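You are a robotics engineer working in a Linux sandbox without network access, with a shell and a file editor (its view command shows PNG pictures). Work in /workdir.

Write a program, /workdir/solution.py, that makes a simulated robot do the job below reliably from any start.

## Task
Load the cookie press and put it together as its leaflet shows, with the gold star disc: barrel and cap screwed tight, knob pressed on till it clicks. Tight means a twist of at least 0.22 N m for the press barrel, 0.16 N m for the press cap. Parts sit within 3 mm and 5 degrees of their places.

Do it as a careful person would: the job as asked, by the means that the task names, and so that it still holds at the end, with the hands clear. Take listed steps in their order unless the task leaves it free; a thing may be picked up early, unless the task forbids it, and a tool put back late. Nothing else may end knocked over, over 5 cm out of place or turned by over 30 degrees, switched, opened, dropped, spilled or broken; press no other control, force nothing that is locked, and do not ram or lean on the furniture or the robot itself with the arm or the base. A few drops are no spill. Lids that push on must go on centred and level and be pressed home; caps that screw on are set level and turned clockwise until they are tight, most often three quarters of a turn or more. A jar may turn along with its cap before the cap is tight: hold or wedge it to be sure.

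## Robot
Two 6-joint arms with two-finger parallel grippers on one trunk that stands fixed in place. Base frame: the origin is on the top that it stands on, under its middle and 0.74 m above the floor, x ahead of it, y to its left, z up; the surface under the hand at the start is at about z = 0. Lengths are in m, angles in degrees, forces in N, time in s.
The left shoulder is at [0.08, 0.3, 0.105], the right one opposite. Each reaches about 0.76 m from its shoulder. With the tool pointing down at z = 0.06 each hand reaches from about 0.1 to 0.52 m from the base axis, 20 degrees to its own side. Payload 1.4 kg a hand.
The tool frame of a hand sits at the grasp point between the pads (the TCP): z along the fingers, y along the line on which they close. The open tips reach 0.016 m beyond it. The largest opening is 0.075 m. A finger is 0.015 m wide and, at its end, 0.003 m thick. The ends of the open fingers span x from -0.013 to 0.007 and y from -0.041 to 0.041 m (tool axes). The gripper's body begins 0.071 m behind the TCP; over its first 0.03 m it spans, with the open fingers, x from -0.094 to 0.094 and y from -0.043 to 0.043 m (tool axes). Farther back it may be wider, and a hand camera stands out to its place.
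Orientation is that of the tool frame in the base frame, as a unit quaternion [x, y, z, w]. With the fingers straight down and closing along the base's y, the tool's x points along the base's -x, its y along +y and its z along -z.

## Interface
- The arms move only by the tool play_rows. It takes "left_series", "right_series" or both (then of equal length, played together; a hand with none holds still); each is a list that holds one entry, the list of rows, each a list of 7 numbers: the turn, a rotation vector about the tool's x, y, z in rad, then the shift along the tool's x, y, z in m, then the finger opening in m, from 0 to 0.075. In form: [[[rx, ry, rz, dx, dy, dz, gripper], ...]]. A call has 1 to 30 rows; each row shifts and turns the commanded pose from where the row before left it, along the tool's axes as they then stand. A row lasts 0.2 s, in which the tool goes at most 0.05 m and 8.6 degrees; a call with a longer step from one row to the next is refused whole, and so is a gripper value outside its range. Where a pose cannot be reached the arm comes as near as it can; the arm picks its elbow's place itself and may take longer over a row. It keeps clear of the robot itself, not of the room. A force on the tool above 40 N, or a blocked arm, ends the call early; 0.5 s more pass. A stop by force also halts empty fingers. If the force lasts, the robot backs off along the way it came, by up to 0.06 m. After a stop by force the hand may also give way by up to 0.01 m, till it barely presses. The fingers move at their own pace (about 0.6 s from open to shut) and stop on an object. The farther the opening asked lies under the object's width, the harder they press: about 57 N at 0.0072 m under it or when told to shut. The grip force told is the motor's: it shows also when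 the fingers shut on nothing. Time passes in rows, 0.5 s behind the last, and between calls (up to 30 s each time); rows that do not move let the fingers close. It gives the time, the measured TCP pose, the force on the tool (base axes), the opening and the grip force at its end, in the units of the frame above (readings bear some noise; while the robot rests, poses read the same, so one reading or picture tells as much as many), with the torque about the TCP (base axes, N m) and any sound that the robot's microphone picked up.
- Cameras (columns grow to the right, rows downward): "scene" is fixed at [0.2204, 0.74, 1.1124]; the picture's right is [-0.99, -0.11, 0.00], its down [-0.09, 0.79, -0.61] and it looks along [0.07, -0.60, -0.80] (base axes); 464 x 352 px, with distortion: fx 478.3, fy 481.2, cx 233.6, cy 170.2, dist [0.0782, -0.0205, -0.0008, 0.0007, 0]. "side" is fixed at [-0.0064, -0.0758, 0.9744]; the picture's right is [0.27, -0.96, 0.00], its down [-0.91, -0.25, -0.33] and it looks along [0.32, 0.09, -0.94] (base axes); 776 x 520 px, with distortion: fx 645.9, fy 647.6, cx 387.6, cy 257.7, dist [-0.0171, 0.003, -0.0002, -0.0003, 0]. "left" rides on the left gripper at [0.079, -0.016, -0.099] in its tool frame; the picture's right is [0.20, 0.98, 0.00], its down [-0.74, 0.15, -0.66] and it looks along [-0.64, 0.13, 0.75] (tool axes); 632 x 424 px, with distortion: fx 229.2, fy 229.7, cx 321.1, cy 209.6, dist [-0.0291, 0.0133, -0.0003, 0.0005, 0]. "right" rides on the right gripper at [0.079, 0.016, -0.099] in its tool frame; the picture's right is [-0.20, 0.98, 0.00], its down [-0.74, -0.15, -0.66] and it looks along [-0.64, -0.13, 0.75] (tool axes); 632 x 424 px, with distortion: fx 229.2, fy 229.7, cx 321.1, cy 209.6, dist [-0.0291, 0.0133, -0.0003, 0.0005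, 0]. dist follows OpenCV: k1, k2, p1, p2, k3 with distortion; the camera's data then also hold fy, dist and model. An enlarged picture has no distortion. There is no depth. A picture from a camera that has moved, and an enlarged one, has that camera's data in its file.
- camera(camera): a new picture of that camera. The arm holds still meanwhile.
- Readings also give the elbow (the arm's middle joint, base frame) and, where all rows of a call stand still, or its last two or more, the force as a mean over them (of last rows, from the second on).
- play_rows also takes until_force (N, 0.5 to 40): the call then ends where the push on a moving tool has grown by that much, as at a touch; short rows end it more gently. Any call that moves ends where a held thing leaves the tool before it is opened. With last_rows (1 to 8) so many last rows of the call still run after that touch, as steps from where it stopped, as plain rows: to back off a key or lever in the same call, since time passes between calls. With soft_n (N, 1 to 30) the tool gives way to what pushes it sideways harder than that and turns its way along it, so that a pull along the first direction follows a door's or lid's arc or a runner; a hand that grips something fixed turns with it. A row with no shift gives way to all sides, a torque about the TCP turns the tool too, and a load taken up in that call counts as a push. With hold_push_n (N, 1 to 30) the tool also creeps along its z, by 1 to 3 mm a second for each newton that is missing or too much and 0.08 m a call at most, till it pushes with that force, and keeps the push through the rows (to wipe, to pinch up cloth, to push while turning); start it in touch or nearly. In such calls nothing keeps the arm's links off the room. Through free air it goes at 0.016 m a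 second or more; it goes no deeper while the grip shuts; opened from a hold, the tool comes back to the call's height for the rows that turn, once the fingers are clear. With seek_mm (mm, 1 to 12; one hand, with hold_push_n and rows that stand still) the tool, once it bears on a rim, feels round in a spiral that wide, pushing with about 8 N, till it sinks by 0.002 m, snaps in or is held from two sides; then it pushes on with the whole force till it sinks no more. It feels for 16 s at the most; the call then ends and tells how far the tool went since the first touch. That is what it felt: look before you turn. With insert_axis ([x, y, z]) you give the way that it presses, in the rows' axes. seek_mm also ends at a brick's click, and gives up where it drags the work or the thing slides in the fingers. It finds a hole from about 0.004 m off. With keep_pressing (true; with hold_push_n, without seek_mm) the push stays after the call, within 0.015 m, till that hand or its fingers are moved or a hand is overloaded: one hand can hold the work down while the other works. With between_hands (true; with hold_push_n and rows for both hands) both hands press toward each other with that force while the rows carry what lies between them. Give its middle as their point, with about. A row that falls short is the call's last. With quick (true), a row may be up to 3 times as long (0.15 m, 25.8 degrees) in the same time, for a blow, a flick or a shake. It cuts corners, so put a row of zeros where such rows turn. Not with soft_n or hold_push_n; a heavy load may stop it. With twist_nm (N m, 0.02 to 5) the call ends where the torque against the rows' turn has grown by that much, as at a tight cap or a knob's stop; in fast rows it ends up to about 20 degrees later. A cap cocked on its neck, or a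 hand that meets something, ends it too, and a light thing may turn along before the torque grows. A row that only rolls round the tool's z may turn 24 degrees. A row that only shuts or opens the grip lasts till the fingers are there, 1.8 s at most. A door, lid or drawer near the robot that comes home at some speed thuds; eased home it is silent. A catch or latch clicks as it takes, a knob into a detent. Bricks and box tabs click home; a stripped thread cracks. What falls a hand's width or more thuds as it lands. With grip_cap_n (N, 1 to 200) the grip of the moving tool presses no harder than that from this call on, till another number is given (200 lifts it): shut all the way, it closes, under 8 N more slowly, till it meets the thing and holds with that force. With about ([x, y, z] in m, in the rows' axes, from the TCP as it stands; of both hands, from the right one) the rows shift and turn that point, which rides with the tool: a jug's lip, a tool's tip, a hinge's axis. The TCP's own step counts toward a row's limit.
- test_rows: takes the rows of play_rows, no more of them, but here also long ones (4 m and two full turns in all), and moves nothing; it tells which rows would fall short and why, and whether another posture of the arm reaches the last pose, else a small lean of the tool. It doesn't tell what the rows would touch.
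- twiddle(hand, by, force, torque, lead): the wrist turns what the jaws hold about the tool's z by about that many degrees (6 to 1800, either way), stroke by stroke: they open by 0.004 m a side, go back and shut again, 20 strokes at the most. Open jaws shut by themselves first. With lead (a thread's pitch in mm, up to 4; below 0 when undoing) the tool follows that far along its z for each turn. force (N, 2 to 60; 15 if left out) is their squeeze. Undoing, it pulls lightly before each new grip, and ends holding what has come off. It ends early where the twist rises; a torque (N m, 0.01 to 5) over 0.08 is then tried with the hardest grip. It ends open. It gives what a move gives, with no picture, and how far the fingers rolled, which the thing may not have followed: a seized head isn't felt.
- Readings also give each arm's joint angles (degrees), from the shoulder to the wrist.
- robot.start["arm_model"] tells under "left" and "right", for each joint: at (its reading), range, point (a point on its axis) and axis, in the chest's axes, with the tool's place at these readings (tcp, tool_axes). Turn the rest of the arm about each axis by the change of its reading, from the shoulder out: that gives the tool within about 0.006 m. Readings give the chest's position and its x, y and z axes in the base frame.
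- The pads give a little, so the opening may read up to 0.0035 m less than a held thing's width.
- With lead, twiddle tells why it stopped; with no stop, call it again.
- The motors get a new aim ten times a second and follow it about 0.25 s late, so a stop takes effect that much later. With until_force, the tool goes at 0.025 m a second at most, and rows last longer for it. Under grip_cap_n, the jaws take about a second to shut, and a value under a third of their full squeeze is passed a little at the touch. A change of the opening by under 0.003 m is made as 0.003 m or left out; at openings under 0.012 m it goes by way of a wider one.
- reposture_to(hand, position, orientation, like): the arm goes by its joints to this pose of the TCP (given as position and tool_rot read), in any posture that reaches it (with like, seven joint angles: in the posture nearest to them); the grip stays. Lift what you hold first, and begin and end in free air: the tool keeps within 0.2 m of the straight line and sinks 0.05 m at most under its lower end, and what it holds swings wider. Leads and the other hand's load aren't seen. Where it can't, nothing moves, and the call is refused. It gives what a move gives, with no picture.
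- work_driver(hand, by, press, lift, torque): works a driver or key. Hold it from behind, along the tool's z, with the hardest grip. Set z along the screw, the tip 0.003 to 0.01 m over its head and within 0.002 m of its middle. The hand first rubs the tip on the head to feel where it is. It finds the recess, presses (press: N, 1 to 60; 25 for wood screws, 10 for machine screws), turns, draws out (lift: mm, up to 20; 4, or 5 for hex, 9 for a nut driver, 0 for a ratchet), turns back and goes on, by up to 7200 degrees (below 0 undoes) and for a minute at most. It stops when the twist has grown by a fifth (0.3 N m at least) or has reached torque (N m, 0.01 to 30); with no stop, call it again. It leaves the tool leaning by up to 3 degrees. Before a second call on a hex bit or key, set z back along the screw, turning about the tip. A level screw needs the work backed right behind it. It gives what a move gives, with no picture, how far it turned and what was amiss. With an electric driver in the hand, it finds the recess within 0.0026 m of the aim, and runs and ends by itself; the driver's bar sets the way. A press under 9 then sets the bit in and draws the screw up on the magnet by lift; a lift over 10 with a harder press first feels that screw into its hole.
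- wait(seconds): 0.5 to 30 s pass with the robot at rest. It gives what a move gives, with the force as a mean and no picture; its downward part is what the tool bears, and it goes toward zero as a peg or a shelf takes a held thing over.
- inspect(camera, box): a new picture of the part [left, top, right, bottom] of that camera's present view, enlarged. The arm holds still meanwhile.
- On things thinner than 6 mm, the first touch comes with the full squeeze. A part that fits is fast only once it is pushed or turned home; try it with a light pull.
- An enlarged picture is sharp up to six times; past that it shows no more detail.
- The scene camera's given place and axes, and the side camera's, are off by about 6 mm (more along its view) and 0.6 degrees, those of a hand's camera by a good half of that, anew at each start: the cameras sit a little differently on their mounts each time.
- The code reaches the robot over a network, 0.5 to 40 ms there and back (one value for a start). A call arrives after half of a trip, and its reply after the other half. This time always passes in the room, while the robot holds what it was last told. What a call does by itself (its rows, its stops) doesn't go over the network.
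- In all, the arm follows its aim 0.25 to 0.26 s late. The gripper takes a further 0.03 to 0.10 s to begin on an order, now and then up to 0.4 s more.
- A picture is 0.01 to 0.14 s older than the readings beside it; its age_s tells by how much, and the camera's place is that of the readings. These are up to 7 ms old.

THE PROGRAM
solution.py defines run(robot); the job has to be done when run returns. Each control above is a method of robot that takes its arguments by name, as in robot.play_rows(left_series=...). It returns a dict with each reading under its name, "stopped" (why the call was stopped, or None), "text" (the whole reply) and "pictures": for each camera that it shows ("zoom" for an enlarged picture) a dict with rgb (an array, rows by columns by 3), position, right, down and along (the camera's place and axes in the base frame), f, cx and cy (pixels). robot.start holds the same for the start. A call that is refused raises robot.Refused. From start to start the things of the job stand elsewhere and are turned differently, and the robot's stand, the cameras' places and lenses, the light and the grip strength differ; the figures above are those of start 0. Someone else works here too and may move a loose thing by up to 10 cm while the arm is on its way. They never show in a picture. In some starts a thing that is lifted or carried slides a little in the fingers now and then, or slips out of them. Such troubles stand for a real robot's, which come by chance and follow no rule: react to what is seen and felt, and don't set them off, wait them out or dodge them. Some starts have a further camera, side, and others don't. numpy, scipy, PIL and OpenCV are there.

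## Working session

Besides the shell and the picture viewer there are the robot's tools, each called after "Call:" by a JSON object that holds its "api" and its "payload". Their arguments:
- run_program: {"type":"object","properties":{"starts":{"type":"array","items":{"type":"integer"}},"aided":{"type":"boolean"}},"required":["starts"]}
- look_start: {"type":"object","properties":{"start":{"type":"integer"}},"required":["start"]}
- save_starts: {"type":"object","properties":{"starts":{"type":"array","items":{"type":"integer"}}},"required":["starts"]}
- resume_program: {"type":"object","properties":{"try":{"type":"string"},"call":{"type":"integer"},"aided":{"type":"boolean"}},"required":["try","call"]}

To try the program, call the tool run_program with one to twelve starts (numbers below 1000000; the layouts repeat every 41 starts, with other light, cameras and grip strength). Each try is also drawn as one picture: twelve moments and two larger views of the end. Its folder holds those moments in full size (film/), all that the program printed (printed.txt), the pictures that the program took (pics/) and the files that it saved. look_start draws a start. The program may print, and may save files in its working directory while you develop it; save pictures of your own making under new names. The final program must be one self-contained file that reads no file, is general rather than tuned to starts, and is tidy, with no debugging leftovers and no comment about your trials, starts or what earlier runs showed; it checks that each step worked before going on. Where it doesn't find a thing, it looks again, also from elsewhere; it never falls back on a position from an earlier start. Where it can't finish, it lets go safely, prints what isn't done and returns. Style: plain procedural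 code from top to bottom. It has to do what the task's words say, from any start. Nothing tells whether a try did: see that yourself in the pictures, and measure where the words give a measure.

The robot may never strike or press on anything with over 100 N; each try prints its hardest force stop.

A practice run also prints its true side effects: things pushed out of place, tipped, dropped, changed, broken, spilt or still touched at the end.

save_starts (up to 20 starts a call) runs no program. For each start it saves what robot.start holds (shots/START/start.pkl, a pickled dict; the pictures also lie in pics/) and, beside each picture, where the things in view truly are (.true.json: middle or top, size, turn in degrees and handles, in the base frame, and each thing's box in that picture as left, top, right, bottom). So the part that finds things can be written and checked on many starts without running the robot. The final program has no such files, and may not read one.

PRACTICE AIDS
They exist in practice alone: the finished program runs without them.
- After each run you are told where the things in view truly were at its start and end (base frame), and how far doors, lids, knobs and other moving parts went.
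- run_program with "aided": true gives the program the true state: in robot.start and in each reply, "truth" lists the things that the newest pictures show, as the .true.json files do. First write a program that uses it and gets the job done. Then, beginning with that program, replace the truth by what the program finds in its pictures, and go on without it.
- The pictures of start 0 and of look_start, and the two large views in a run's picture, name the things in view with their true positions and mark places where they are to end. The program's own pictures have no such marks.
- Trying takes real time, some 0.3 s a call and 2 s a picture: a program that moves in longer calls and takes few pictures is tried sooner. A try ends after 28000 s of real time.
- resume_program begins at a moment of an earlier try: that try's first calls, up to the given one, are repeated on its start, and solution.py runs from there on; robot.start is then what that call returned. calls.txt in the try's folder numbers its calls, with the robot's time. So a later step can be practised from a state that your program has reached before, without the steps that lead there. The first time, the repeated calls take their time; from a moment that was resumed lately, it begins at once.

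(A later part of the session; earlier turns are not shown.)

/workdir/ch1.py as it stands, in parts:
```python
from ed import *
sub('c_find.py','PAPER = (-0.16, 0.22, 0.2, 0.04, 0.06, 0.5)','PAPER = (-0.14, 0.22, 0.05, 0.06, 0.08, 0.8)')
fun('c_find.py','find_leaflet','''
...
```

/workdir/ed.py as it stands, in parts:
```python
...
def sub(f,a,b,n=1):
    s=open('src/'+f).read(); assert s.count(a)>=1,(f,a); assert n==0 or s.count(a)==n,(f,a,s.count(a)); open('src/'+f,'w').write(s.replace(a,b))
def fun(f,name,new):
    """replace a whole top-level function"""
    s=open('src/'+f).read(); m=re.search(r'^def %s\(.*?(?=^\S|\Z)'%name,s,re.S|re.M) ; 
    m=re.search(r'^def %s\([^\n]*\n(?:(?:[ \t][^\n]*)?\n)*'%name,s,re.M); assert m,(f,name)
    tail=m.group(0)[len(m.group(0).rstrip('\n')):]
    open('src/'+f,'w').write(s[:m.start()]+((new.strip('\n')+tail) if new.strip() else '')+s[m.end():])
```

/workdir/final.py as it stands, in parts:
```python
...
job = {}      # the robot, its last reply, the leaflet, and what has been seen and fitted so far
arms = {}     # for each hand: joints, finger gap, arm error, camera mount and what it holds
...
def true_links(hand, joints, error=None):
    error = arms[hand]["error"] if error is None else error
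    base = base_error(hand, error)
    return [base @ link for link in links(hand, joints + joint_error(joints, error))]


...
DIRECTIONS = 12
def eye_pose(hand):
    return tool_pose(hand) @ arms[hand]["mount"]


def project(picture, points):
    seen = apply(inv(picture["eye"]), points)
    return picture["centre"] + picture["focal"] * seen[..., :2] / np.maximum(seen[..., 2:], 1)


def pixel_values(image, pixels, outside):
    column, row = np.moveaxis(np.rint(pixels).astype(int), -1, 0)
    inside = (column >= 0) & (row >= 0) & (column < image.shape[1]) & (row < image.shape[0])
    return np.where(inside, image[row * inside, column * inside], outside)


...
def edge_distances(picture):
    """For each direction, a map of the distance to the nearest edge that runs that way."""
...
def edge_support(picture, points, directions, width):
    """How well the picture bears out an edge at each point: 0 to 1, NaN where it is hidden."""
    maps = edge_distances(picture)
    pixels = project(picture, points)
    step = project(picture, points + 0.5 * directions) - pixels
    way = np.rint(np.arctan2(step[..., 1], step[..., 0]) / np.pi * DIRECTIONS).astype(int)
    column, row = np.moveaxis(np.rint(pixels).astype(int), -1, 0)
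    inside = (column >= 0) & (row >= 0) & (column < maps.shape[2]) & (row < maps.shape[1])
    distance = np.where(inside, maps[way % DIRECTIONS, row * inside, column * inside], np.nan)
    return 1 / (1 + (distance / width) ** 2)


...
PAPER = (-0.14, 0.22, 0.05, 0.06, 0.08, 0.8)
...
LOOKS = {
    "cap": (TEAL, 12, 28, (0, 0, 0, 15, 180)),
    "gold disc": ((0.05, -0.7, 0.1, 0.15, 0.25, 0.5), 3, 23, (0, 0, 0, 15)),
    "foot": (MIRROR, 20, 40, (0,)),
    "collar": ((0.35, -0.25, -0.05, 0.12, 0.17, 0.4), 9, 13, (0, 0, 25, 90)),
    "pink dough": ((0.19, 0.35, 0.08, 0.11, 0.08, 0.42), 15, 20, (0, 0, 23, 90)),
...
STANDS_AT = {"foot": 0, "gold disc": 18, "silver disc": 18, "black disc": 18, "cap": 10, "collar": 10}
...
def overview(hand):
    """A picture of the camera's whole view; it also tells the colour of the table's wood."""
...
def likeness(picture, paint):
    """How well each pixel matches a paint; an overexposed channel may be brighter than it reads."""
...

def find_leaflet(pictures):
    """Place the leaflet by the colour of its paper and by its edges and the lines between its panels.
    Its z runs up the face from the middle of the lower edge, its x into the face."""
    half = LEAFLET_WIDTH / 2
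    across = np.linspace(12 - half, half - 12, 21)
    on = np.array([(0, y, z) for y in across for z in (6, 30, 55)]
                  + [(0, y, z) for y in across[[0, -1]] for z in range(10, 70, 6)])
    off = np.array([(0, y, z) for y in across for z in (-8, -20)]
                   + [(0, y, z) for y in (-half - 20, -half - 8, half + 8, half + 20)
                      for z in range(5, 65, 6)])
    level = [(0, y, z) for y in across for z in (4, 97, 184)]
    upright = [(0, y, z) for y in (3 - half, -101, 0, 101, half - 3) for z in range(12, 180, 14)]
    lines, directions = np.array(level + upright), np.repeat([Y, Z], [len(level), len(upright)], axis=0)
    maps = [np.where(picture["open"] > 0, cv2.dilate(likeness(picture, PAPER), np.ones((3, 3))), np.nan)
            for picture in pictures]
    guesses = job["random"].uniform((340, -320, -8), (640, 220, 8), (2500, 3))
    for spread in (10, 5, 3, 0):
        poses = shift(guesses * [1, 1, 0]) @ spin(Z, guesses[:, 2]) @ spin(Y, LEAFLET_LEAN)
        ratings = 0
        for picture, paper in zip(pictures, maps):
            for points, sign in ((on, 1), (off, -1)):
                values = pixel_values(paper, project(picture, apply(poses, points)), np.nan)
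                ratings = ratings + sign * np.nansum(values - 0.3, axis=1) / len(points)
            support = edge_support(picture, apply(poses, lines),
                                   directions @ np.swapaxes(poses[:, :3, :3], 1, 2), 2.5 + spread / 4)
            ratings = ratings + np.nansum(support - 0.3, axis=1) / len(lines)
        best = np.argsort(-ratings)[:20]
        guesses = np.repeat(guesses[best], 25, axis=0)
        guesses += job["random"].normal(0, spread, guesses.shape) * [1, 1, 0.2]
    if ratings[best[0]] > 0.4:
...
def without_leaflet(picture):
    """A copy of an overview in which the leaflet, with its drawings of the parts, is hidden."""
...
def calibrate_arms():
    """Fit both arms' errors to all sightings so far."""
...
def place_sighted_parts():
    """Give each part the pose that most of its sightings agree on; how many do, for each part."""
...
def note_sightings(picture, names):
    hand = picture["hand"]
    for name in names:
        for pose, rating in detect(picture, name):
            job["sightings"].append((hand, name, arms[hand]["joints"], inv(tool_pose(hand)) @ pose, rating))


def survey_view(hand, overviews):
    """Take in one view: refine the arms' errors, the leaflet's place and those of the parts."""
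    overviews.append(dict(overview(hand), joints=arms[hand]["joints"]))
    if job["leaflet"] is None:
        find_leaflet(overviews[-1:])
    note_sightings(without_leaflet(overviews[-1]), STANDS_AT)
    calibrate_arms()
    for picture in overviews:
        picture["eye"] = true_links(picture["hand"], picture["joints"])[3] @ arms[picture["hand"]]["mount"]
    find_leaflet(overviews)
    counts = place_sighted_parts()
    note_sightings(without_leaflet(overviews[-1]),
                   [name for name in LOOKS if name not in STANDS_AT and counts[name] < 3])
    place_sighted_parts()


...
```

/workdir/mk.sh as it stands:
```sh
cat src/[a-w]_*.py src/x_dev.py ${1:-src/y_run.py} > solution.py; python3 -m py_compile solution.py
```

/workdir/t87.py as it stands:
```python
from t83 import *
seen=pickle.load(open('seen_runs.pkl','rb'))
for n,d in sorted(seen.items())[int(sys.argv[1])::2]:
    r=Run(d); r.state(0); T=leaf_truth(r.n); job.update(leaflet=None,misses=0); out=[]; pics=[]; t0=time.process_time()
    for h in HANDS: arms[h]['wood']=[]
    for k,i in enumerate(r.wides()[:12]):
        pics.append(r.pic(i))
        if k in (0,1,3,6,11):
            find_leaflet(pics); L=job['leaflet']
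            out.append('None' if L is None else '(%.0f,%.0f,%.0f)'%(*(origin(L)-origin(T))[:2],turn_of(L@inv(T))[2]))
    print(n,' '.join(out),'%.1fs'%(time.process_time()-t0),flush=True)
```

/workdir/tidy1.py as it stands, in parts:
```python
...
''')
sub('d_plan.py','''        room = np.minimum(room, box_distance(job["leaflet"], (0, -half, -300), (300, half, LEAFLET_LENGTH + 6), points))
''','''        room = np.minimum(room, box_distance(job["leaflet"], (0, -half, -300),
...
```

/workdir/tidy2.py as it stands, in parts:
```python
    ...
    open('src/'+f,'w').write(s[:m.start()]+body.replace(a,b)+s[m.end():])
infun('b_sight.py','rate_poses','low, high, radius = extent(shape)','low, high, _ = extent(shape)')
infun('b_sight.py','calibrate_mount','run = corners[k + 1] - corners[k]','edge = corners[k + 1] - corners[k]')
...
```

```bash
cd /workdir; for s in 34 73 75 76 78 79; do echo "$s: $(ls runs/075_start$s | tr '\n' ' ') pics $(ls runs/075_start$s/pics 2>/dev/null | grep -c png)"; done; cat > ch3.py <<'EOF'
from ed import *
sub('b_sight.py','''    distance = np.where(inside, maps[way % DIRECTIONS, row * inside, column * inside], np.nan)
''','''    distance = np.where(inside, np.float32(maps[way % DIRECTIONS, row * inside, column * inside]), np.nan)
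''')
sub('c_find.py','''    maps = [np.where(picture["open"] > 0, cv2.dilate(likeness(picture, PAPER), np.ones((3, 3))), np.nan)
            for picture in pictures]
''','')
sub('c_find.py','''        for picture, paper in zip(pictures, maps):
''','''        for picture in pictures:
''')
sub('c_find.py','pixel_values(paper, project(','pixel_values(picture["paper"], project(')
sub('c_find.py','''def find_leaflet(pictures):''','''def digest(picture):
    """The little that is kept of an overview for placing the leaflet and the boards."""
    paper = np.where(picture["open"] > 0, cv2.dilate(likeness(picture, PAPER), np.ones((3, 3))), np.nan)
    return dict({key: picture[key] for key in ("hand", "eye", "focal", "centre")}, paper=paper,
                distances=np.float16(edge_distances(picture)), joints=arms[picture["hand"]]["joints"])


def find_leaflet(pictures):''')
fun('c_find.py','survey_view','''
def survey_view(hand, digests):
    """Take in one view: refine the arms' errors, the leaflet's place and those of the parts."""
    picture = overview(hand)
    digests.append(digest(picture))
    if job["leaflet"] is None:
        find_leaflet(digests[-1:])
    note_sightings(without_leaflet(picture), STANDS_AT)
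    calibrate_arms()
    for view in digests:
        view["eye"] = true_links(view["hand"], view["joints"])[3] @ arms[view["hand"]]["mount"]
    picture["eye"] = eye_pose(hand)
    find_leaflet(digests)
    counts = place_sighted_parts()
    note_sightings(without_leaflet(picture),
                   [name for name in LOOKS if name not in STANDS_AT and counts[name] < 3])
    place_sighted_parts()
''')
sub('d_plan.py','overviews','digests',0)
EOF
python3 ch3.py; sh mkfinal.sh; awk 'length>110' final.py; grep -n 'digests' final.py | wc -l
sed -i 's/pics.append(r.pic(i))/pics.append(digest(r.pic(i)))/' t87.py t89.py; python3 t89.py; (python3 t87.py 0 > o0.txt 2>&1 & python3 t87.py 1 > o1.txt 2>&1; wait); sort -n o0.txt o1.txt | awk '{printf "%s:%s>%s ",$1,$2,$6}'
```

```text
34: dev.txt pics printed.txt solution.py  pics 96
73: dev.txt pics printed.txt solution.py  pics 83
75: dev.txt pics printed.txt solution.py  pics 92
76: dev.txt pics printed.txt solution.py  pics 93
78: dev.txt pics printed.txt solution.py  pics 99
79: dev.txt pics printed.txt solution.py  pics 99
9
base 101
after 207 peak 250 cpu 6.4
{'paper': ((421, 632), 'float32', 1), 'distances': ((12, 421, 632), 'float16', 6)}
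34:(-4,8,-2)>(1,4,-1) 35:(-4,-1,1)>(-0,1,-0) 38:(1,9,-0)>(-1,-0,0) 39:(-5,1,1)>(1,0,-0) 41:(-1,1,0)>(0,-2,1) 43:(-4,7,-3)>(1,-1,0) 46:(-24,4,-6)>(-2,3,-0) 52:(-5,3,-1)>(0,2,0) 59:(-3,3,-1)>(-1,-0,-0) 60:(-22,11,-7)>(-2,2,-1) 63:(-11,4,-3)>(-1,0,-1) 66:(1,5,-2)>(1,2,-0) 68:(-14,3,-3)>(-3,0,0) 70:(-8,-3,0)>(-4,-2,-0) 82:(-4,4,-1)>(1,-2,1) 83:(-20,3,-5)>(-2,1,-0) 84:(4,4,0)>(0,0,-0) 85:(-3,5,-0)>(-1,1,0) 86:(-2,1,-1)>(1,-5,1) 87:(-13,1,-3)>(-1,1,-0) 88:(-1,5,-2)>(-0,-2,-1) 89:(-3,-0,-1)>(-1,0,-1) 90:(-6,-2,0)>(-1,1,-0) 91:(-2,5,-1)>(-1,1,-1) 92:(-17,8,-7)>(0,0,-1) 93:(-10,2,-3)>(0,1,-0) 94:(13,3,4)>(4,3,1) 95:(-4,2,-2)>(2,-1,0) 96:(-7,-1,-1)>(0,-0,-0) 97:(-3,7,-0)>(1,1,1) 98:(-8,3,-2)>(-3,1,-0) 99:(-6,-3,-3)>(0,-4,-0) 100:(1,5,-1)>(0,-1,1) 101:(-0,1,-0)>(-1,0,0) 102:(-12,13,-6)>(1,3,-0) 103:(-7,4,-1)>(0,-0,0) 104:(-19,6,-8)>(2,-2,-1) 105:(-3,5,-1)>(1,2,-0) 106:(4,8,-0)>(2,2,-0) 107:(-8,2,-1)>(-1,-0,-0) 108:(-2,1,0)>(-1,-3,0) 109:(-12,-1,-2)>(-2,-2,-0) 110:(-12,12,-6)>(2,2,-0) 
```

```bash
cd /workdir; sh mk.sh
```

```text
(no output)
```

Call:
{"api": "run_program", "payload": {"starts": [34,35,75,76,79,73,78,80,81,111], "aided": false}}

```text
start 34: the program ran to its end; ended at 840 s after 814 calls; force stops 0; side effects: none; picture: runs/076_start34/film.png
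truly, at the start (base frame, m): cookie press foot middle [0.34, -0.192, 0.017], turned 155.0 degrees; gold star disc middle [0.309, -0.028, 0.02], turned -82.0 degrees; brown dough round middle [0.212, 0.099, 0.017], turned 17.0 degrees; cream dough round middle [0.298, 0.051, 0.022], turned -82.0 degrees; pink dough round middle [0.322, -0.095, 0.012], turned 5.0 degrees; press plunger middle [0.449, -0.485, 0.042], turned 25.0 degrees; orange stop collar middle [0.3, -0.43, 0.017], turned -90.0 degrees; press barrel middle [0.186, -0.457, 0.034], turned 111.0 degrees; press cap middle [0.3, -0.345, 0.018], turned -90.0 degrees; plunger knob middle [0.415, -0.331, 0.025], turned 16.0 degrees; press parts board middle [0.305, -0.38, 0.005], turned -90.0 degrees; cookie press leaflet middle [0.557, -0.197, 0.133], turned -90.0 degrees; black cross disc middle [0.39, -0.016, 0.02], turned -82.0 degrees; dough board middle [0.303, 0.012, 0.009], turned -82.0 degrees; silver sun disc middle [0.228, -0.04, 0.02], turned -82.0 degrees
truly, at the end (base frame, m): cookie press foot middle [0.322, -0.178, 0.017], turned 42.0 degrees; gold star disc middle [0.322, -0.178, 0.022], turned 138.0 degrees; brown dough round middle [0.321, -0.178, 0.036], turned -47.0 degrees; cream dough round middle [0.321, -0.178, 0.06], turned -114.0 degrees; pink dough round middle [0.322, -0.178, 0.084], turned 16.0 degrees; press plunger middle [0.321, -0.178, 0.137], turned 79.0 degrees; orange stop collar middle [0.321, -0.179, 0.142], turned -25.0 degrees; press barrel middle [0.322, -0.178, 0.076], turned -18.0 degrees; press cap middle [0.322, -0.178, 0.127], turned 148.0 degrees; plunger knob middle [0.321, -0.178, 0.183], turned 96.0 degrees; press parts board middle [0.305, -0.38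, 0.005], turned -90.0 degrees; cookie press leaflet middle [0.557, -0.197, 0.133], turned -90.0 degrees; silver sun disc middle [0.228, -0.04, 0.02], turned -82.0 degrees; black cross disc middle [0.39, -0.016, 0.02], turned -82.0 degrees
[814] the cookie press is loaded and put together

start 35: the program ran to its end; ended at 1309 s after 1301 calls; force stops 0; side effects: none; picture: runs/076_start35/film.png
truly, at the start (base frame, m): cookie press foot middle [0.313, -0.174, 0.017], turned -91.0 degrees; gold star disc middle [0.291, -0.029, 0.02], turned -91.0 degrees; brown dough round middle [0.138, -0.064, 0.012], turned -55.0 degrees; cream dough round middle [0.341, 0.058, 0.022], turned -115.0 degrees; pink dough round middle [0.418, -0.28, 0.017], turned 90.0 degrees; press plunger middle [0.425, -0.542, 0.012], turned 161.0 degrees; orange stop collar middle [0.3, -0.43, 0.017], turned -90.0 degrees; press barrel middle [0.219, -0.205, 0.026], turned 94.0 degrees; press cap middle [0.314, -0.359, 0.018], turned 5.0 degrees; plunger knob middle [0.223, -0.43, 0.025], turned 144.0 degrees; press parts board middle [0.305, -0.38, 0.005], turned -90.0 degrees; dough board middle [0.292, 0.011, 0.009], turned -91.0 degrees; black cross disc middle [0.373, -0.031, 0.02], turned -91.0 degrees; silver sun disc middle [0.209, -0.028, 0.02], turned -91.0 degrees; yellow t-shirt middle [0.097, -0.994, 0.026], its own corners (two of the hem, then the upper outer ends) [[-0.017, -1.015, 0.002], [0.064, -1.015, 0.001], [0.115, -0.937, 0.004], [0.101, -0.999, 0.027]], the middle of its top edge [0.008, -0.959, 0.004], 23% lying open
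truly, at the end (base frame, m): cookie press foot middle [0.308, -0.165, 0.017], turned 91.0 degrees; gold star disc middle [0.308, -0.165, 0.022], turned 71.0 degrees; brown dough round middle [0.308, -0.165, 0.036], turned -73.0 degrees; cream dough round middle [0.308, -0.166, 0.06], turned -145.0 degrees; pink dough round middle [0.307, -0.166, 0.084], turned 48.0 degrees; press plunger middle [0.341, 0.217, 0.013], turned 164.0 degrees; orange stop collar middle [0.3, -0.43, 0.017], turned -90.0 degrees; press barrel middle [0.308, -0.165, 0.076], turned -146.0 degrees; press cap middle [0.314, -0.359, 0.018], turned 5.0 degrees; plunger knob middle [0.223, -0.43, 0.025], turned 144.0 degrees; press parts board middle [0.305, -0.38, 0.005], turned -90.0 degrees; cookie press leaflet middle [0.569, -0.137, 0.133], turned -92.0 degrees; silver sun disc middle [0.209, -0.028, 0.02], turned -91.0 degrees; black cross disc middle [0.373, -0.031, 0.02], turned -91.0 degrees
[569] trouble: the left hand did not get there: it met something
[716] trouble: the left hand did not get there: it met something
[734] trouble: the left hand did not get there: it met something
[852] trouble: the left hand did not get there: it met something
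[1075] trouble: the plunger could not be picked up
[1297] trouble: the plunger could not be picked up
[1301] not done: plunger, cap, collar, knob

start 75: the program ran to its end; ended at 1026 s after 916 calls; force stops 0; side effects: none; picture: runs/076_start75/film.png
truly, at the start (base frame, m): cookie press foot middle [0.34, -0.192, 0.017], turned 155.0 degrees; gold star disc middle [0.309, -0.028, 0.02], turned -82.0 degrees; brown dough round middle [0.212, 0.099, 0.017], turned 17.0 degrees; cream dough round middle [0.298, 0.051, 0.022], turned -82.0 degrees; pink dough round middle [0.322, -0.095, 0.012], turned 5.0 degrees; press plunger middle [0.449, -0.485, 0.042], turned 25.0 degrees; orange stop collar middle [0.3, -0.43, 0.017], turned -90.0 degrees; press barrel middle [0.186, -0.457, 0.034], turned 111.0 degrees; press cap middle [0.3, -0.345, 0.018], turned -90.0 degrees; plunger knob middle [0.415, -0.331, 0.025], turned 16.0 degrees; press parts board middle [0.305, -0.38, 0.005], turned -90.0 degrees; cookie press leaflet middle [0.557, -0.197, 0.133], turned -90.0 degrees; black cross disc middle [0.39, -0.016, 0.02], turned -82.0 degrees; dough board middle [0.303, 0.012, 0.009], turned -82.0 degrees; silver sun disc middle [0.228, -0.04, 0.02], turned -82.0 degrees
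truly, at the end (base frame, m): cookie press foot middle [0.359, -0.123, 0.017], turned 42.0 degrees; gold star disc middle [0.358, -0.123, 0.022], turned 133.0 degrees; brown dough round middle [0.36, -0.123, 0.036], turned -38.0 degrees; cream dough round middle [0.36, -0.123, 0.06], turned -113.0 degrees; pink dough round middle [0.36, -0.123, 0.084], turned 7.0 degrees; press plunger middle [0.359, -0.123, 0.137], turned 89.0 degrees; orange stop collar middle [0.359, -0.124, 0.142], turned -13.0 degrees; press barrel middle [0.359, -0.123, 0.076], turned -15.0 degrees; press cap middle [0.359, -0.123, 0.127], turned 156.0 degrees; plunger knob middle [0.359, -0.124, 0.183], turned 99.0 degrees; press parts board middle [0.305, -0.38, 0.005], turned -90.0 degrees; cookie press leaflet middle [0.557, -0.197, 0.133], turned -90.0 degrees; silver sun disc middle [0.228, -0.04, 0.02], turned -82.0 degrees; black cross disc middle [0.39, -0.016, 0.02], turned -82.0 degrees
[151] trouble: the press is not where it was
[166] trouble: the press is not where it was
[916] the cookie press is loaded and put together

start 76: the program ran to its end; ended at 1573 s after 1489 calls; force stops 0; side effects: none; picture: runs/076_start76/film.png
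truly, at the start (base frame, m): cookie press foot middle [0.313, -0.174, 0.017], turned -91.0 degrees; gold star disc middle [0.291, -0.029, 0.02], turned -91.0 degrees; brown dough round middle [0.138, -0.064, 0.012], turned -55.0 degrees; cream dough round middle [0.341, 0.058, 0.022], turned -115.0 degrees; pink dough round middle [0.418, -0.28, 0.017], turned 90.0 degrees; press plunger middle [0.425, -0.542, 0.012], turned 161.0 degrees; orange stop collar middle [0.3, -0.43, 0.017], turned -90.0 degrees; press barrel middle [0.219, -0.205, 0.026], turned 94.0 degrees; press cap middle [0.314, -0.359, 0.018], turned 5.0 degrees; plunger knob middle [0.223, -0.43, 0.025], turned 144.0 degrees; press parts board middle [0.305, -0.38, 0.005], turned -90.0 degrees; dough board middle [0.292, 0.011, 0.009], turned -91.0 degrees; black cross disc middle [0.373, -0.031, 0.02], turned -91.0 degrees; silver sun disc middle [0.209, -0.028, 0.02], turned -91.0 degrees; yellow t-shirt middle [0.097, -0.994, 0.026], its own corners (two of the hem, then the upper outer ends) [[-0.017, -1.015, 0.002], [0.064, -1.015, 0.001], [0.115, -0.937, 0.004], [0.101, -0.999, 0.027]], the middle of its top edge [0.008, -0.959, 0.004], 23% lying open
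truly, at the end (base frame, m): cookie press foot middle [0.293, -0.173, 0.017], turned -10.0 degrees; gold star disc middle [0.294, -0.172, 0.022], turned -27.0 degrees; brown dough round middle [0.293, -0.174, 0.036], turned -6.0 degrees; cream dough round middle [0.293, -0.174, 0.06], turned -155.0 degrees; pink dough round middle [0.293, -0.174, 0.084], turned 28.0 degrees; press plunger middle [0.293, -0.173, 0.137], turned -46.0 degrees; orange stop collar middle [0.293, -0.174, 0.142], turned -41.0 degrees; press barrel middle [0.293, -0.173, 0.076], turned 117.0 degrees; press cap middle [0.293, -0.173, 0.127], turned -135.0 degrees; plunger knob middle [0.293, -0.173, 0.183], turned -67.0 degrees; press parts board middle [0.305, -0.38, 0.005], turned -90.0 degrees; cookie press leaflet middle [0.569, -0.137, 0.133], turned -92.0 degrees; silver sun disc middle [0.209, -0.028, 0.02], turned -91.0 degrees; black cross disc middle [0.373, -0.031, 0.02], turned -91.0 degrees
[619] trouble: the left hand did not get there: it met something
[848] trouble: the plunger could not be picked up
[967] trouble: the left hand did not get there: it met something
[1109] trouble: the left hand did not get there: it met something
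[1130] trouble: the left hand did not get there: it met something
[1489] the cookie press is loaded and put together

start 79: the program ran to its end; ended at 953 s after 872 calls; force stops 0; side effects: none; picture: runs/076_start79/film.png
truly, at the start (base frame, m): cookie press foot middle [0.336, 0.05, 0.017], turned -178.0 degrees; gold star disc middle [0.34, 0.176, 0.02], turned -89.0 degrees; brown dough round middle [0.307, -0.056, 0.012], turned 3.0 degrees; cream dough round middle [0.339, 0.256, 0.022], turned -89.0 degrees; pink dough round middle [0.417, 0.293, 0.022], turned 98.0 degrees; press plunger middle [0.38, -0.317, 0.042], turned 21.0 degrees; orange stop collar middle [0.35, -0.23, 0.017], turned -90.0 degrees; press barrel middle [0.433, -0.219, 0.036], turned -113.0 degrees; press cap middle [0.323, -0.144, 0.018], turned 45.0 degrees; plunger knob middle [0.26, -0.238, 0.025], turned 149.0 degrees; dough board middle [0.34, 0.216, 0.009], turned -89.0 degrees; black cross disc middle [0.422, 0.177, 0.02], turned -89.0 degrees; press parts board middle [0.355, -0.18, 0.005], turned -90.0 degrees; silver sun disc middle [0.258, 0.175, 0.02], turned -89.0 degrees; cookie press leaflet middle [0.629, 0.055, 0.133], turned -90.0 degrees
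truly, at the end (base frame, m): cookie press foot middle [0.336, 0.064, 0.017], turned -13.0 degrees; gold star disc middle [0.336, 0.065, 0.022], turned 59.0 degrees; cream dough round middle [0.337, 0.064, 0.06], turned -145.0 degrees; pink dough round middle [0.336, 0.064, 0.084], turned 39.0 degrees; press plunger middle [0.336, 0.064, 0.137], turned 50.0 degrees; orange stop collar middle [0.336, 0.064, 0.142], turned -92.0 degrees; press barrel middle [0.336, 0.064, 0.076], turned -79.0 degrees; press cap middle [0.336, 0.064, 0.127], turned -137.0 degrees; plunger knob middle [0.336, 0.065, 0.183], turned 156.0 degrees; dough board middle [0.34, 0.216, 0.009], turned -89.0 degrees; silver sun disc middle [0.258, 0.175, 0.02], turned -89.0 degrees; press parts board middle [0.355, -0.18, 0.005], turned -90.0 degrees; black cross disc middle [0.422, 0.177, 0.02], turned -89.0 degrees; yellow t-shirt middle [0.147, -0.794, 0.026], its own corners (two of the hem, then the upper outer ends) [[0.033, -0.815, 0.002], [0.114, -0.815, 0.001], [0.165, -0.737, 0.004], [0.151, -0.799, 0.027]], the middle of its top edge [0.058, -0.759, 0.004], 23% lying open
[872] the cookie press is loaded and put together

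start 73: the program ran to its end; ended at 1047 s after 957 calls; force stops 0; side effects: none; picture: runs/076_start73/film.png
truly, at the start (base frame, m): cookie press foot middle [0.335, -0.089, 0.017], turned 98.0 degrees; gold star disc middle [0.355, 0.08, 0.02], turned -90.0 degrees; brown dough round middle [0.236, 0.218, 0.018], turned 136.0 degrees; cream dough round middle [0.371, 0.159, 0.022], turned 167.0 degrees; pink dough round middle [0.521, 0.19, 0.012], turned 172.0 degrees; press plunger middle [0.408, -0.386, 0.042], turned -118.0 degrees; orange stop collar middle [0.396, -0.289, 0.017], turned -172.0 degrees; press barrel middle [0.236, -0.292, 0.034], turned 91.0 degrees; press cap middle [0.318, -0.245, 0.018], turned 62.0 degrees; plunger knob middle [0.479, -0.164, 0.015], turned 93.0 degrees; press parts board middle [0.355, -0.28, 0.005], turned -90.0 degrees; dough board middle [0.355, 0.12, 0.009], turned -90.0 degrees; black cross disc middle [0.437, 0.08, 0.02], turned -90.0 degrees; silver sun disc middle [0.273, 0.08, 0.02], turned -90.0 degrees; cookie press leaflet middle [0.619, -0.064, 0.133], turned -90.0 degrees
truly, at the end (base frame, m): cookie press foot middle [0.343, -0.084, 0.017], turned -23.0 degrees; gold star disc middle [0.343, -0.083, 0.022], turned 131.0 degrees; brown dough round middle [0.342, -0.083, 0.036], turned -5.0 degrees; cream dough round middle [0.343, -0.084, 0.06], turned 126.0 degrees; pink dough round middle [0.343, -0.084, 0.084], turned 123.0 degrees; press plunger middle [0.342, -0.084, 0.137], turned -81.0 degrees; orange stop collar middle [0.343, -0.084, 0.142], turned -132.0 degrees; press barrel middle [0.343, -0.084, 0.076], turned 67.0 degrees; press cap middle [0.343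, -0.084, 0.127], turned -56.0 degrees; plunger knob middle [0.342, -0.084, 0.183], turned 124.0 degrees; press parts board middle [0.355, -0.28, 0.005], turned -90.0 degrees; dough board middle [0.355, 0.12, 0.009], turned -90.0 degrees; silver sun disc middle [0.273, 0.08, 0.02], turned -90.0 degrees; black cross disc middle [0.437, 0.08, 0.02], turned -90.0 degrees
[957] the cookie press is loaded and put together

start 78: the program ran to its end; ended at 1004 s after 974 calls; force stops 0; side effects: none; picture: runs/076_start78/film.png
truly, at the start (base frame, m): cookie press foot middle [0.336, 0.014, 0.017], turned -153.0 degrees; gold star disc middle [0.355, 0.18, 0.02], turned -90.0 degrees; brown dough round middle [0.272, 0.293, 0.022], turned -44.0 degrees; cream dough round middle [0.355, 0.26, 0.022], turned -90.0 degrees; pink dough round middle [0.483, 0.091, 0.012], turned 65.0 degrees; press plunger middle [0.257, -0.25, 0.052], turned -129.0 degrees; orange stop collar middle [0.35, -0.23, 0.017], turned -90.0 degrees; press barrel middle [0.379, -0.308, 0.026], turned -22.0 degrees; press cap middle [0.338, -0.131, 0.018], turned -107.0 degrees; plunger knob middle [0.454, -0.118, 0.025], turned -130.0 degrees; dough board middle [0.355, 0.22, 0.009], turned -90.0 degrees; black cross disc middle [0.437, 0.18, 0.02], turned -90.0 degrees; press parts board middle [0.355, -0.18, 0.005], turned -90.0 degrees; silver sun disc middle [0.273, 0.18, 0.02], turned -90.0 degrees; cookie press leaflet middle [0.623, 0.067, 0.133], turned -89.0 degrees
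truly, at the end (base frame, m): cookie press foot middle [0.331, 0.017, 0.017], turned 33.0 degrees; gold star disc middle [0.331, 0.018, 0.022], turned 84.0 degrees; brown dough round middle [0.331, 0.017, 0.036], turned -103.0 degrees; cream dough round middle [0.332, 0.016, 0.06], turned -110.0 degrees; pink dough round middle [0.332, 0.017, 0.084], turned 37.0 degrees; press plunger middle [0.331, 0.017, 0.137], turned -113.0 degrees; orange stop collar middle [0.331, 0.017, 0.142], turned -85.0 degrees; press barrel middle [0.331, 0.017, 0.076], turned 51.0 degrees; press cap middle [0.331, 0.017, 0.127], turned 84.0 degrees; plunger knob middle [0.331, 0.017, 0.183], turned -78.0 degrees; dough board middle [0.355, 0.22, 0.009], turned -90.0 degrees; silver sun disc middle [0.273, 0.18, 0.02], turned -90.0 degrees; press parts board middle [0.355, -0.18, 0.005], turned -90.0 degrees; black cross disc middle [0.437, 0.18, 0.02], turned -90.0 degrees; yellow t-shirt middle [0.147, -0.794, 0.026], its own corners (two of the hem, then the upper outer ends) [[0.033, -0.815, 0.002], [0.114, -0.815, 0.001], [0.165, -0.737, 0.004], [0.151, -0.799, 0.027]], the middle of its top edge [0.058, -0.759, 0.004], 23% lying open
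[974] the cookie press is loaded and put together

start 80: the program ran to its end; ended at 925 s after 876 calls; force stops 0; side effects: none; picture: runs/076_start80/film.png
truly, at the start (base frame, m): cookie press foot middle [0.318, -0.158, 0.017], turned -104.0 degrees; gold star disc middle [0.355, 0.03, 0.02], turned -90.0 degrees; brown dough round middle [0.445, -0.037, 0.012], turned -152.0 degrees; cream dough round middle [0.355, 0.11, 0.022], turned -90.0 degrees; pink dough round middle [0.459, 0.202, 0.012], turned 13.0 degrees; press plunger middle [0.478, -0.375, 0.052], turned 8.0 degrees; orange stop collar middle [0.375, -0.373, 0.017], turned 24.0 degrees; press barrel middle [0.473, -0.187, 0.025], turned 65.0 degrees; press cap middle [0.35, -0.295, 0.018], turned -90.0 degrees; plunger knob middle [0.212, -0.246, 0.015], turned -147.0 degrees; press parts board middle [0.355, -0.33, 0.005], turned -90.0 degrees; dough board middle [0.355, 0.07, 0.009], turned -90.0 degrees; cookie press leaflet middle [0.622, -0.152, 0.133], turned -90.0 degrees; black cross disc middle [0.437, 0.03, 0.02], turned -90.0 degrees; silver sun disc middle [0.273, 0.03, 0.02], turned -90.0 degrees
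truly, at the end (base frame, m): cookie press foot middle [0.3, -0.141, 0.017], turned 70.0 degrees; gold star disc middle [0.3, -0.14, 0.022], turned 61.0 degrees; brown dough round middle [0.301, -0.142, 0.036], turned -153.0 degrees; cream dough round middle [0.301, -0.141, 0.06], turned -131.0 degrees; pink dough round middle [0.301, -0.142, 0.084], turned -46.0 degrees; press plunger middle [0.3, -0.141, 0.137], turned 28.0 degrees; orange stop collar middle [0.3, -0.141, 0.142], turned 67.0 degrees; press barrel middle [0.3, -0.141, 0.076], turned -158.0 degrees; press cap middle [0.3, -0.141, 0.127], turned 92.0 degrees; plunger knob middle [0.3, -0.141, 0.183], turned -34.0 degrees; press parts board middle [0.355, -0.33, 0.005], turned -90.0 degrees; dough board middle [0.355, 0.07, 0.009], turned -90.0 degrees; silver sun disc middle [0.273, 0.03, 0.02], turned -90.0 degrees
[876] the cookie press is loaded and put together

start 81: the program ran to its end; ended at 1052 s after 945 calls; force stops 0; side effects: none; picture: runs/076_start81/film.png
truly, at the start (base frame, m): cookie press foot middle [0.268, -0.115, 0.017], turned 65.0 degrees; gold star disc middle [0.311, 0.076, 0.02], turned -92.0 degrees; brown dough round middle [0.432, 0.152, 0.022], turned -9.0 degrees; cream dough round middle [0.314, 0.156, 0.022], turned -92.0 degrees; pink dough round middle [0.26, 0.252, 0.012], turned 14.0 degrees; press plunger middle [0.16, -0.237, 0.042], turned -33.0 degrees; orange stop collar middle [0.3, -0.33, 0.017], turned -90.0 degrees; press barrel middle [0.23, -0.343, 0.035], turned -92.0 degrees; press cap middle [0.3, -0.245, 0.018], turned -90.0 degrees; plunger knob middle [0.449, -0.384, 0.015], turned 134.0 degrees; press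 parts board middle [0.305, -0.28, 0.005], turned -90.0 degrees; dough board middle [0.313, 0.116, 0.009], turned -92.0 degrees; black cross disc middle [0.393, 0.073, 0.02], turned -92.0 degrees; cookie press leaflet middle [0.556, -0.107, 0.133], turned -90.0 degrees; silver sun disc middle [0.229, 0.078, 0.02], turned -92.0 degrees
truly, at the end (base frame, m): cookie press foot middle [0.278, -0.117, 0.017], turned 29.0 degrees; gold star disc middle [0.279, -0.119, 0.022], turned -152.0 degrees; brown dough round middle [0.279, -0.116, 0.036], turned -42.0 degrees; cream dough round middle [0.278, -0.118, 0.06], turned -121.0 degrees; pink dough round middle [0.279, -0.117, 0.084], turned -42.0 degrees; press plunger middle [0.279, -0.118, 0.137], turned -11.0 degrees; orange stop collar middle [0.278, -0.118, 0.142], turned -44.0 degrees; press barrel middle [0.278, -0.117, 0.076], turned 172.0 degrees; press cap middle [0.278, -0.117, 0.127], turned 117.0 degrees; plunger knob middle [0.279, -0.118, 0.183], turned -169.0 degrees; press parts board middle [0.305, -0.28, 0.005], turned -90.0 degrees; dough board middle [0.313, 0.116, 0.009], turned -92.0 degrees; silver sun disc middle [0.229, 0.078, 0.02], turned -92.0 degrees; black cross disc middle [0.393, 0.073, 0.02], turned -92.0 degrees; cookie press leaflet middle [0.556, -0.107, 0.133], turned -90.0 degrees
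[180] trouble: the barrel is not in the fingers
[180] trouble: the barrel is not in the fingers
[945] the cookie press is loaded and put together

start 111: the program ran to its end; ended at 913 s after 878 calls; force stops 0; side effects: none; picture: runs/076_start111/film.png
truly, at the start (base frame, m): cookie press foot middle [0.324, -0.06, 0.017], turned -57.0 degrees; gold star disc middle [0.341, 0.07, 0.02], turned -92.0 degrees; brown dough round middle [0.206, 0.148, 0.018], turned -114.0 degrees; cream dough round middle [0.344, 0.15, 0.022], turned -92.0 degrees; pink dough round middle [0.279, 0.225, 0.012], turned -163.0 degrees; press plunger middle [0.461, -0.389, 0.045], turned -131.0 degrees; orange stop collar middle [0.35, -0.33, 0.017], turned -90.0 degrees; press barrel middle [0.183, -0.169, 0.026], turned 56.0 degrees; press cap middle [0.35, -0.245, 0.018], turned -90.0 degrees; plunger knob middle [0.285, -0.167, 0.015], turned -44.0 degrees; press parts board middle [0.355, -0.28, 0.005], turned -90.0 degrees; dough board middle [0.343, 0.11, 0.009], turned -92.0 degrees; black cross disc middle [0.423, 0.067, 0.02], turned -92.0 degrees; cookie press leaflet middle [0.607, -0.105, 0.133], turned -87.0 degrees; silver sun disc middle [0.259, 0.073, 0.02], turned -92.0 degrees
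truly, at the end (base frame, m): cookie press foot middle [0.354, -0.063, 0.017], turned 159.0 degrees; gold star disc middle [0.355, -0.063, 0.022], turned 108.0 degrees; brown dough round middle [0.355, -0.064, 0.036], turned 154.0 degrees; cream dough round middle [0.354, -0.063, 0.06], turned -133.0 degrees; pink dough round middle [0.355, -0.063, 0.084], turned 175.0 degrees; press plunger middle [0.355, -0.063, 0.137], turned -29.0 degrees; orange stop collar middle [0.355, -0.064, 0.142], turned -26.0 degrees; press barrel middle [0.354, -0.063, 0.076], turned 80.0 degrees; press cap middle [0.354, -0.063, 0.127], turned 124.0 degrees; plunger knob middle [0.355, -0.063, 0.183], turned -31.0 degrees; press parts board middle [0.355, -0.28, 0.005], turned -90.0 degrees; dough board middle [0.343, 0.11, 0.009], turned -92.0 degrees; silver sun disc middle [0.259, 0.073, 0.02], turned -92.0 degrees; black cross disc middle [0.423, 0.067, 0.02], turned -92.0 degrees
[878] the cookie press is loaded and put together
```

```bash
cd /workdir; sed -n '/pink dough cpu/,$p' runs/076_start35/dev.txt | cut -c1-165 | head -75; echo ------; sed -n '/surveyed/,/gold disc cpu/p' runs/076_start75/dev.txt | cut -c1-150 | head -14; echo -----; sed -n '/gold disc cpu/,+12p' runs/076_start81/dev.txt | cut -c1-150
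```

```text
== call 521 pink dough cpu 71
  plan plunger None inf 0
  plan plunger ('right', [-31.0, 31.0, 89.0, 43.0, 22.0, 53.0], 128, 48) 11.1 0
  see plunger 0.66 [-1.18 -1.7  -1.77] 0.8
  see plunger 0.64 [-0.19  0.31  0.27] 0.0
  held plunger 0.78 [ 37.99  -0.72 -19.86] [-0.79 -0.    0.61] was [ 38.08   2.22 -20.02] gap 9.9
  lower 12.0 [ 2.44  1.42 -2.72] [ 0.11  1.18 -2.08  0.06 -0.07  0.01] -1.7
  stood plunger 0.75 [318.12 167.48  24.31] [ 0.18  0.96 -0.22]
  plan plunger None inf 0
  plan plunger ('left', [0.0, 9.0, 124.0, 49.0, 13.0, -77.0], 90, 58) 8.2 0
  see plunger 0.59 [-1.92 -3.29 -3.28] 1.9
  see plunger 0.58 [-0.27  1.36 -0.07] 0.2
trouble: the left hand did not get there: it met something
  plan plunger None inf 0
  plan plunger ('left', [-1.0, 8.0, 125.0, 48.0, 14.0, -79.0], 90, 48) 9.1 0
  see plunger 0.6 [-0.22 -1.19 -3.08] 0.2
  see plunger 0.57 [-0.18  0.27 -0.35] 0.3
  held plunger 0.62 [47.78  1.02 10.62] [-1.   -0.01 -0.02] was [46.15 -3.2   9.13] gap 10.1
  lower 12.0 [ 0.65 -1.63 -7.37] [ 1.22  1.51 -4.54 -0.09 -0.07 -0.06] 0.0
  stood plunger 0.62 [345.77 255.15  20.51] [-0.16 -0.96 -0.24]
  plan plunger None inf 0
  plan plunger ('left', [-27.0, 16.0, 112.0, 56.0, 3.0, 74.0], 105, 58) 9.4 0
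  see plunger 0.62 [-0.39  0.99 -2.69] 0.1
  see plunger 0.61 [ 0.23 -0.06  0.01] 0.1
  held plunger 0.57 [57.63  0.91 -3.92] [-0.97 -0.    0.25] was [56.75 -8.25 -4.36] gap 9.9
  lower 12.0 [-0.41 -0.98 -6.99] [ 0.91  0.36 -3.48 -0.11  0.    0.01] 0.0
  stood plunger 0.67 [392.6  232.5   20.45] [-0.26 -0.94 -0.23]
  plan plunger None inf 0
  plan plunger ('left', [-27.0, 24.0, 100.0, 59.0, 3.0, 80.0], 105, 58) 9.8 0
  see plunger 0.62 [-1.55 -0.78 -1.89] 0.6
  see plunger 0.59 [0.79 0.04 0.34] 0.1
  held plunger 0.58 [57.89  1.33 -3.86] [-0.97 -0.01  0.25] was [56.66 -6.9  -4.73] gap 9.9
  lower 12.0 [ 0.12 -0.3  -7.3 ] [ 0.84 -0.42 -4.75 -0.04  0.02  0.04] 0.0
  stood plunger 0.65 [254.03 193.42  19.95] [ 0.16 -0.96 -0.23]
  plan plunger None inf 0
  plan plunger ('left', [-45.0, 8.0, 121.0, 48.0, -0.0, 38.0], 105, 58) 8.5 0
  see plunger 0.61 [-0.35 -0.42 -2.09] 0.4
  see plunger 0.6 [-0.55  0.46 -0.06] 0.1
  held plunger 0.6 [58.52  0.37 -4.75] [-0.96  0.01  0.26] was [56.64  6.69 -5.25] gap 9.9
  lower 12.0 [-0.3  -1.06 -8.62] [ 0.57 -0.25 -4.9  -0.08  0.02  0.03] 0.0
  stood plunger 0.68 [164.87 212.36  19.56] [-0.18 -0.96 -0.23]
  plan plunger None inf 0
  plan plunger ('left', [-61.0, -8.0, 137.0, 51.0, 5.0, 40.0], 105, 58) 9.2 0
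  see plunger 0.66 [-0.45  0.81 -2.2 ] 0.7
  see plunger 0.64 [-0.14  0.29  0.24] 0.1
trouble: the left hand did not get there: it met something
  plan plunger None inf 0
  plan plunger ('left', [-62.0, -8.0, 137.0, 52.0, 5.0, 40.0], 105, 58) 9.0 0
  see plunger 0.67 [ 0.03  0.39 -3.  ] 0.3
  see plunger 0.64 [-0.01 -0.15 -0.05] 0.3
trouble: the left hand did not get there: it met something
  plan plunger None inf 0
  plan plunger ('left', [-43.0, -27.0, 149.0, 46.0, 23.0, 56.0], 128, 48) 11.0 0
  see plunger 0.66 [ 0.23 -2.01 -3.22] 0.6
  see plunger 0.62 [-0.08  0.16  0.63] 0.2
  held plunger 0.64 [ 38.51   0.84 -20.55] [-0.75 -0.01  0.66] was [ 39.9   -6.46 -20.91] gap 9.9
  lower 12.0 [ 1.37  1.08 -5.95] [ 1.5  -2.79 -5.82 -0.04 -0.03  0.05] 0.0
  stood plunger 0.77 [294.47 273.8   20.53] [ 0.16 -0.95 -0.25]
  plan plunger None inf 0
  plan plunger ('left', [-30.0, 19.0, 112.0, 62.0, -8.0, 51.0], 90, 48) 9.4 0
  see plunger 0.61 [-0.67  1.61 -3.29] 0.3
  see plunger 0.59 [ 0.2   1.54 -0.16] 0.4
  held plunger 0.63 [50.2   1.31 11.25] [-1.   -0.01 -0.  ] was [48.15 -6.31 10.26] gap 9.9
  lower 12.0 [ 1.13 -1.07 -7.08] [ 0.53  0.64 -3.32  0.01 -0.05  0.  ] 0.0
  stood plunger 0.63 [387.24 232.8   21.11] [-0.18 -0.96 -0.24]
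  plan plunger None inf 0
  plan plunger ('left', [-27.0, 23.0, 102.0, 57.0, 2.0, 75.0], 105, 58) 8.7 0
  see plunger 0.61 [ 0.57  1.72 -2.53] 0.2
  see plunger 0.61 [ 0.08  0.04 -0.26] 0.2
  held plunger 0.58 [57.64  1.52 -4.42] [-0.97 -0.01  0.26] was [56.65 -7.38 -4.75] gap 9.9
  lower 12.0 [ 2.17 -0.57 -7.39] [ 0.4   0.28 -3.44 -0.01 -0.04 -0.01] 0.0
  stood plunger 0.68 [329.99 295.03  20.57] [-0.18 -0.96 -0.23]
  plan plunger None inf 0
  plan plunger ('left', [-27.0, 17.0, 115.0, 61.0, -10.0, 74.0], 90, 48) 9.6 0
  see plunger 0.62 [-0.88  0.57 -1.01] 1.4
------
== call 135 surveyed cpu 43
  plan gold disc ('right', [48.0, 16.0, 107.0, 37.0, -5.0, -7.0], 17, 9) 2.9 0
  see gold disc 0.78 [-3.13 -1.37  3.27] 1.5
  see gold disc 0.78 [ 0.02 -0.22 -0.68] 0.1
  held gold disc 0.89 [-0.   -0.33 15.33] [-0.28  0.01 -0.96] was [ 0.95 -1.19 15.03] gap 45.2
  press foot 0.1 [ 340.87 -189.88    0.81] [-0.  -0.2]
trouble: the press is not where it was
  lower 12.0 [-0.45  0.1  -1.99] [  1.87   1.96 -12.    -0.01   0.03   0.04] -1.7
  stood gold disc 0.73 [ 158.18 -177.68    1.72] [-0.07  0.    1.  ]
  press foot 0.09 [ 339.75 -190.06    2.63] [0.09 0.06]
trouble: the press is not where it was
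  found foot [ 385.46 -126.66    1.42] [-0.  0.  1.] 0.8
  press foot 0.78 [ 387.14 -126.45    1.01] [-0.13 -0.25]
  plan gold disc ('right', [53.0, -28.0, 148.0, 48.0, 9.0, 51.0], 10, 8) 5.1 0
-----
== call 165 gold disc cpu 42
  plan barrel ('right', [-48.0, 10.0, 123.0, 67.0, -16.0, 40.0], 68, 92) -2.0 0
  see barrel 0.58 [-3.39  1.28  3.77] 1.7
  see barrel 0.53 [-0.24  0.51  0.23] 0.3
  held barrel 0.55 [86.29  1.26 43.79] [-0.93 -0.01 -0.37] was [85.67  0.1  42.3 ] gap 47.1
  [178] stopped in row 8 (right hand): the held thing left the tool; the commanded pose is now the measured one | stopped in row 8 (right hand): the h
trouble: the barrel is not in the fingers
trouble: the barrel is not in the fingers
  found barrel [ 326.56 -306.1    35.82] [ 0.06 -1.   -0.07] 0.65
  plan barrel ('right', [-39.0, 24.0, 106.0, 63.0, -24.0, 44.0], 68, 92) -1.5 0
  see barrel 0.57 [-2.51  3.18 -0.33] 0.2
  see barrel 0.53 [-0.56  1.41  2.65] 0.5
  held barrel 0.54 [83.53  0.07 41.94] [-0.93 -0.   -0.36] was [84.58 -0.31 42.15] gap 47.1
```

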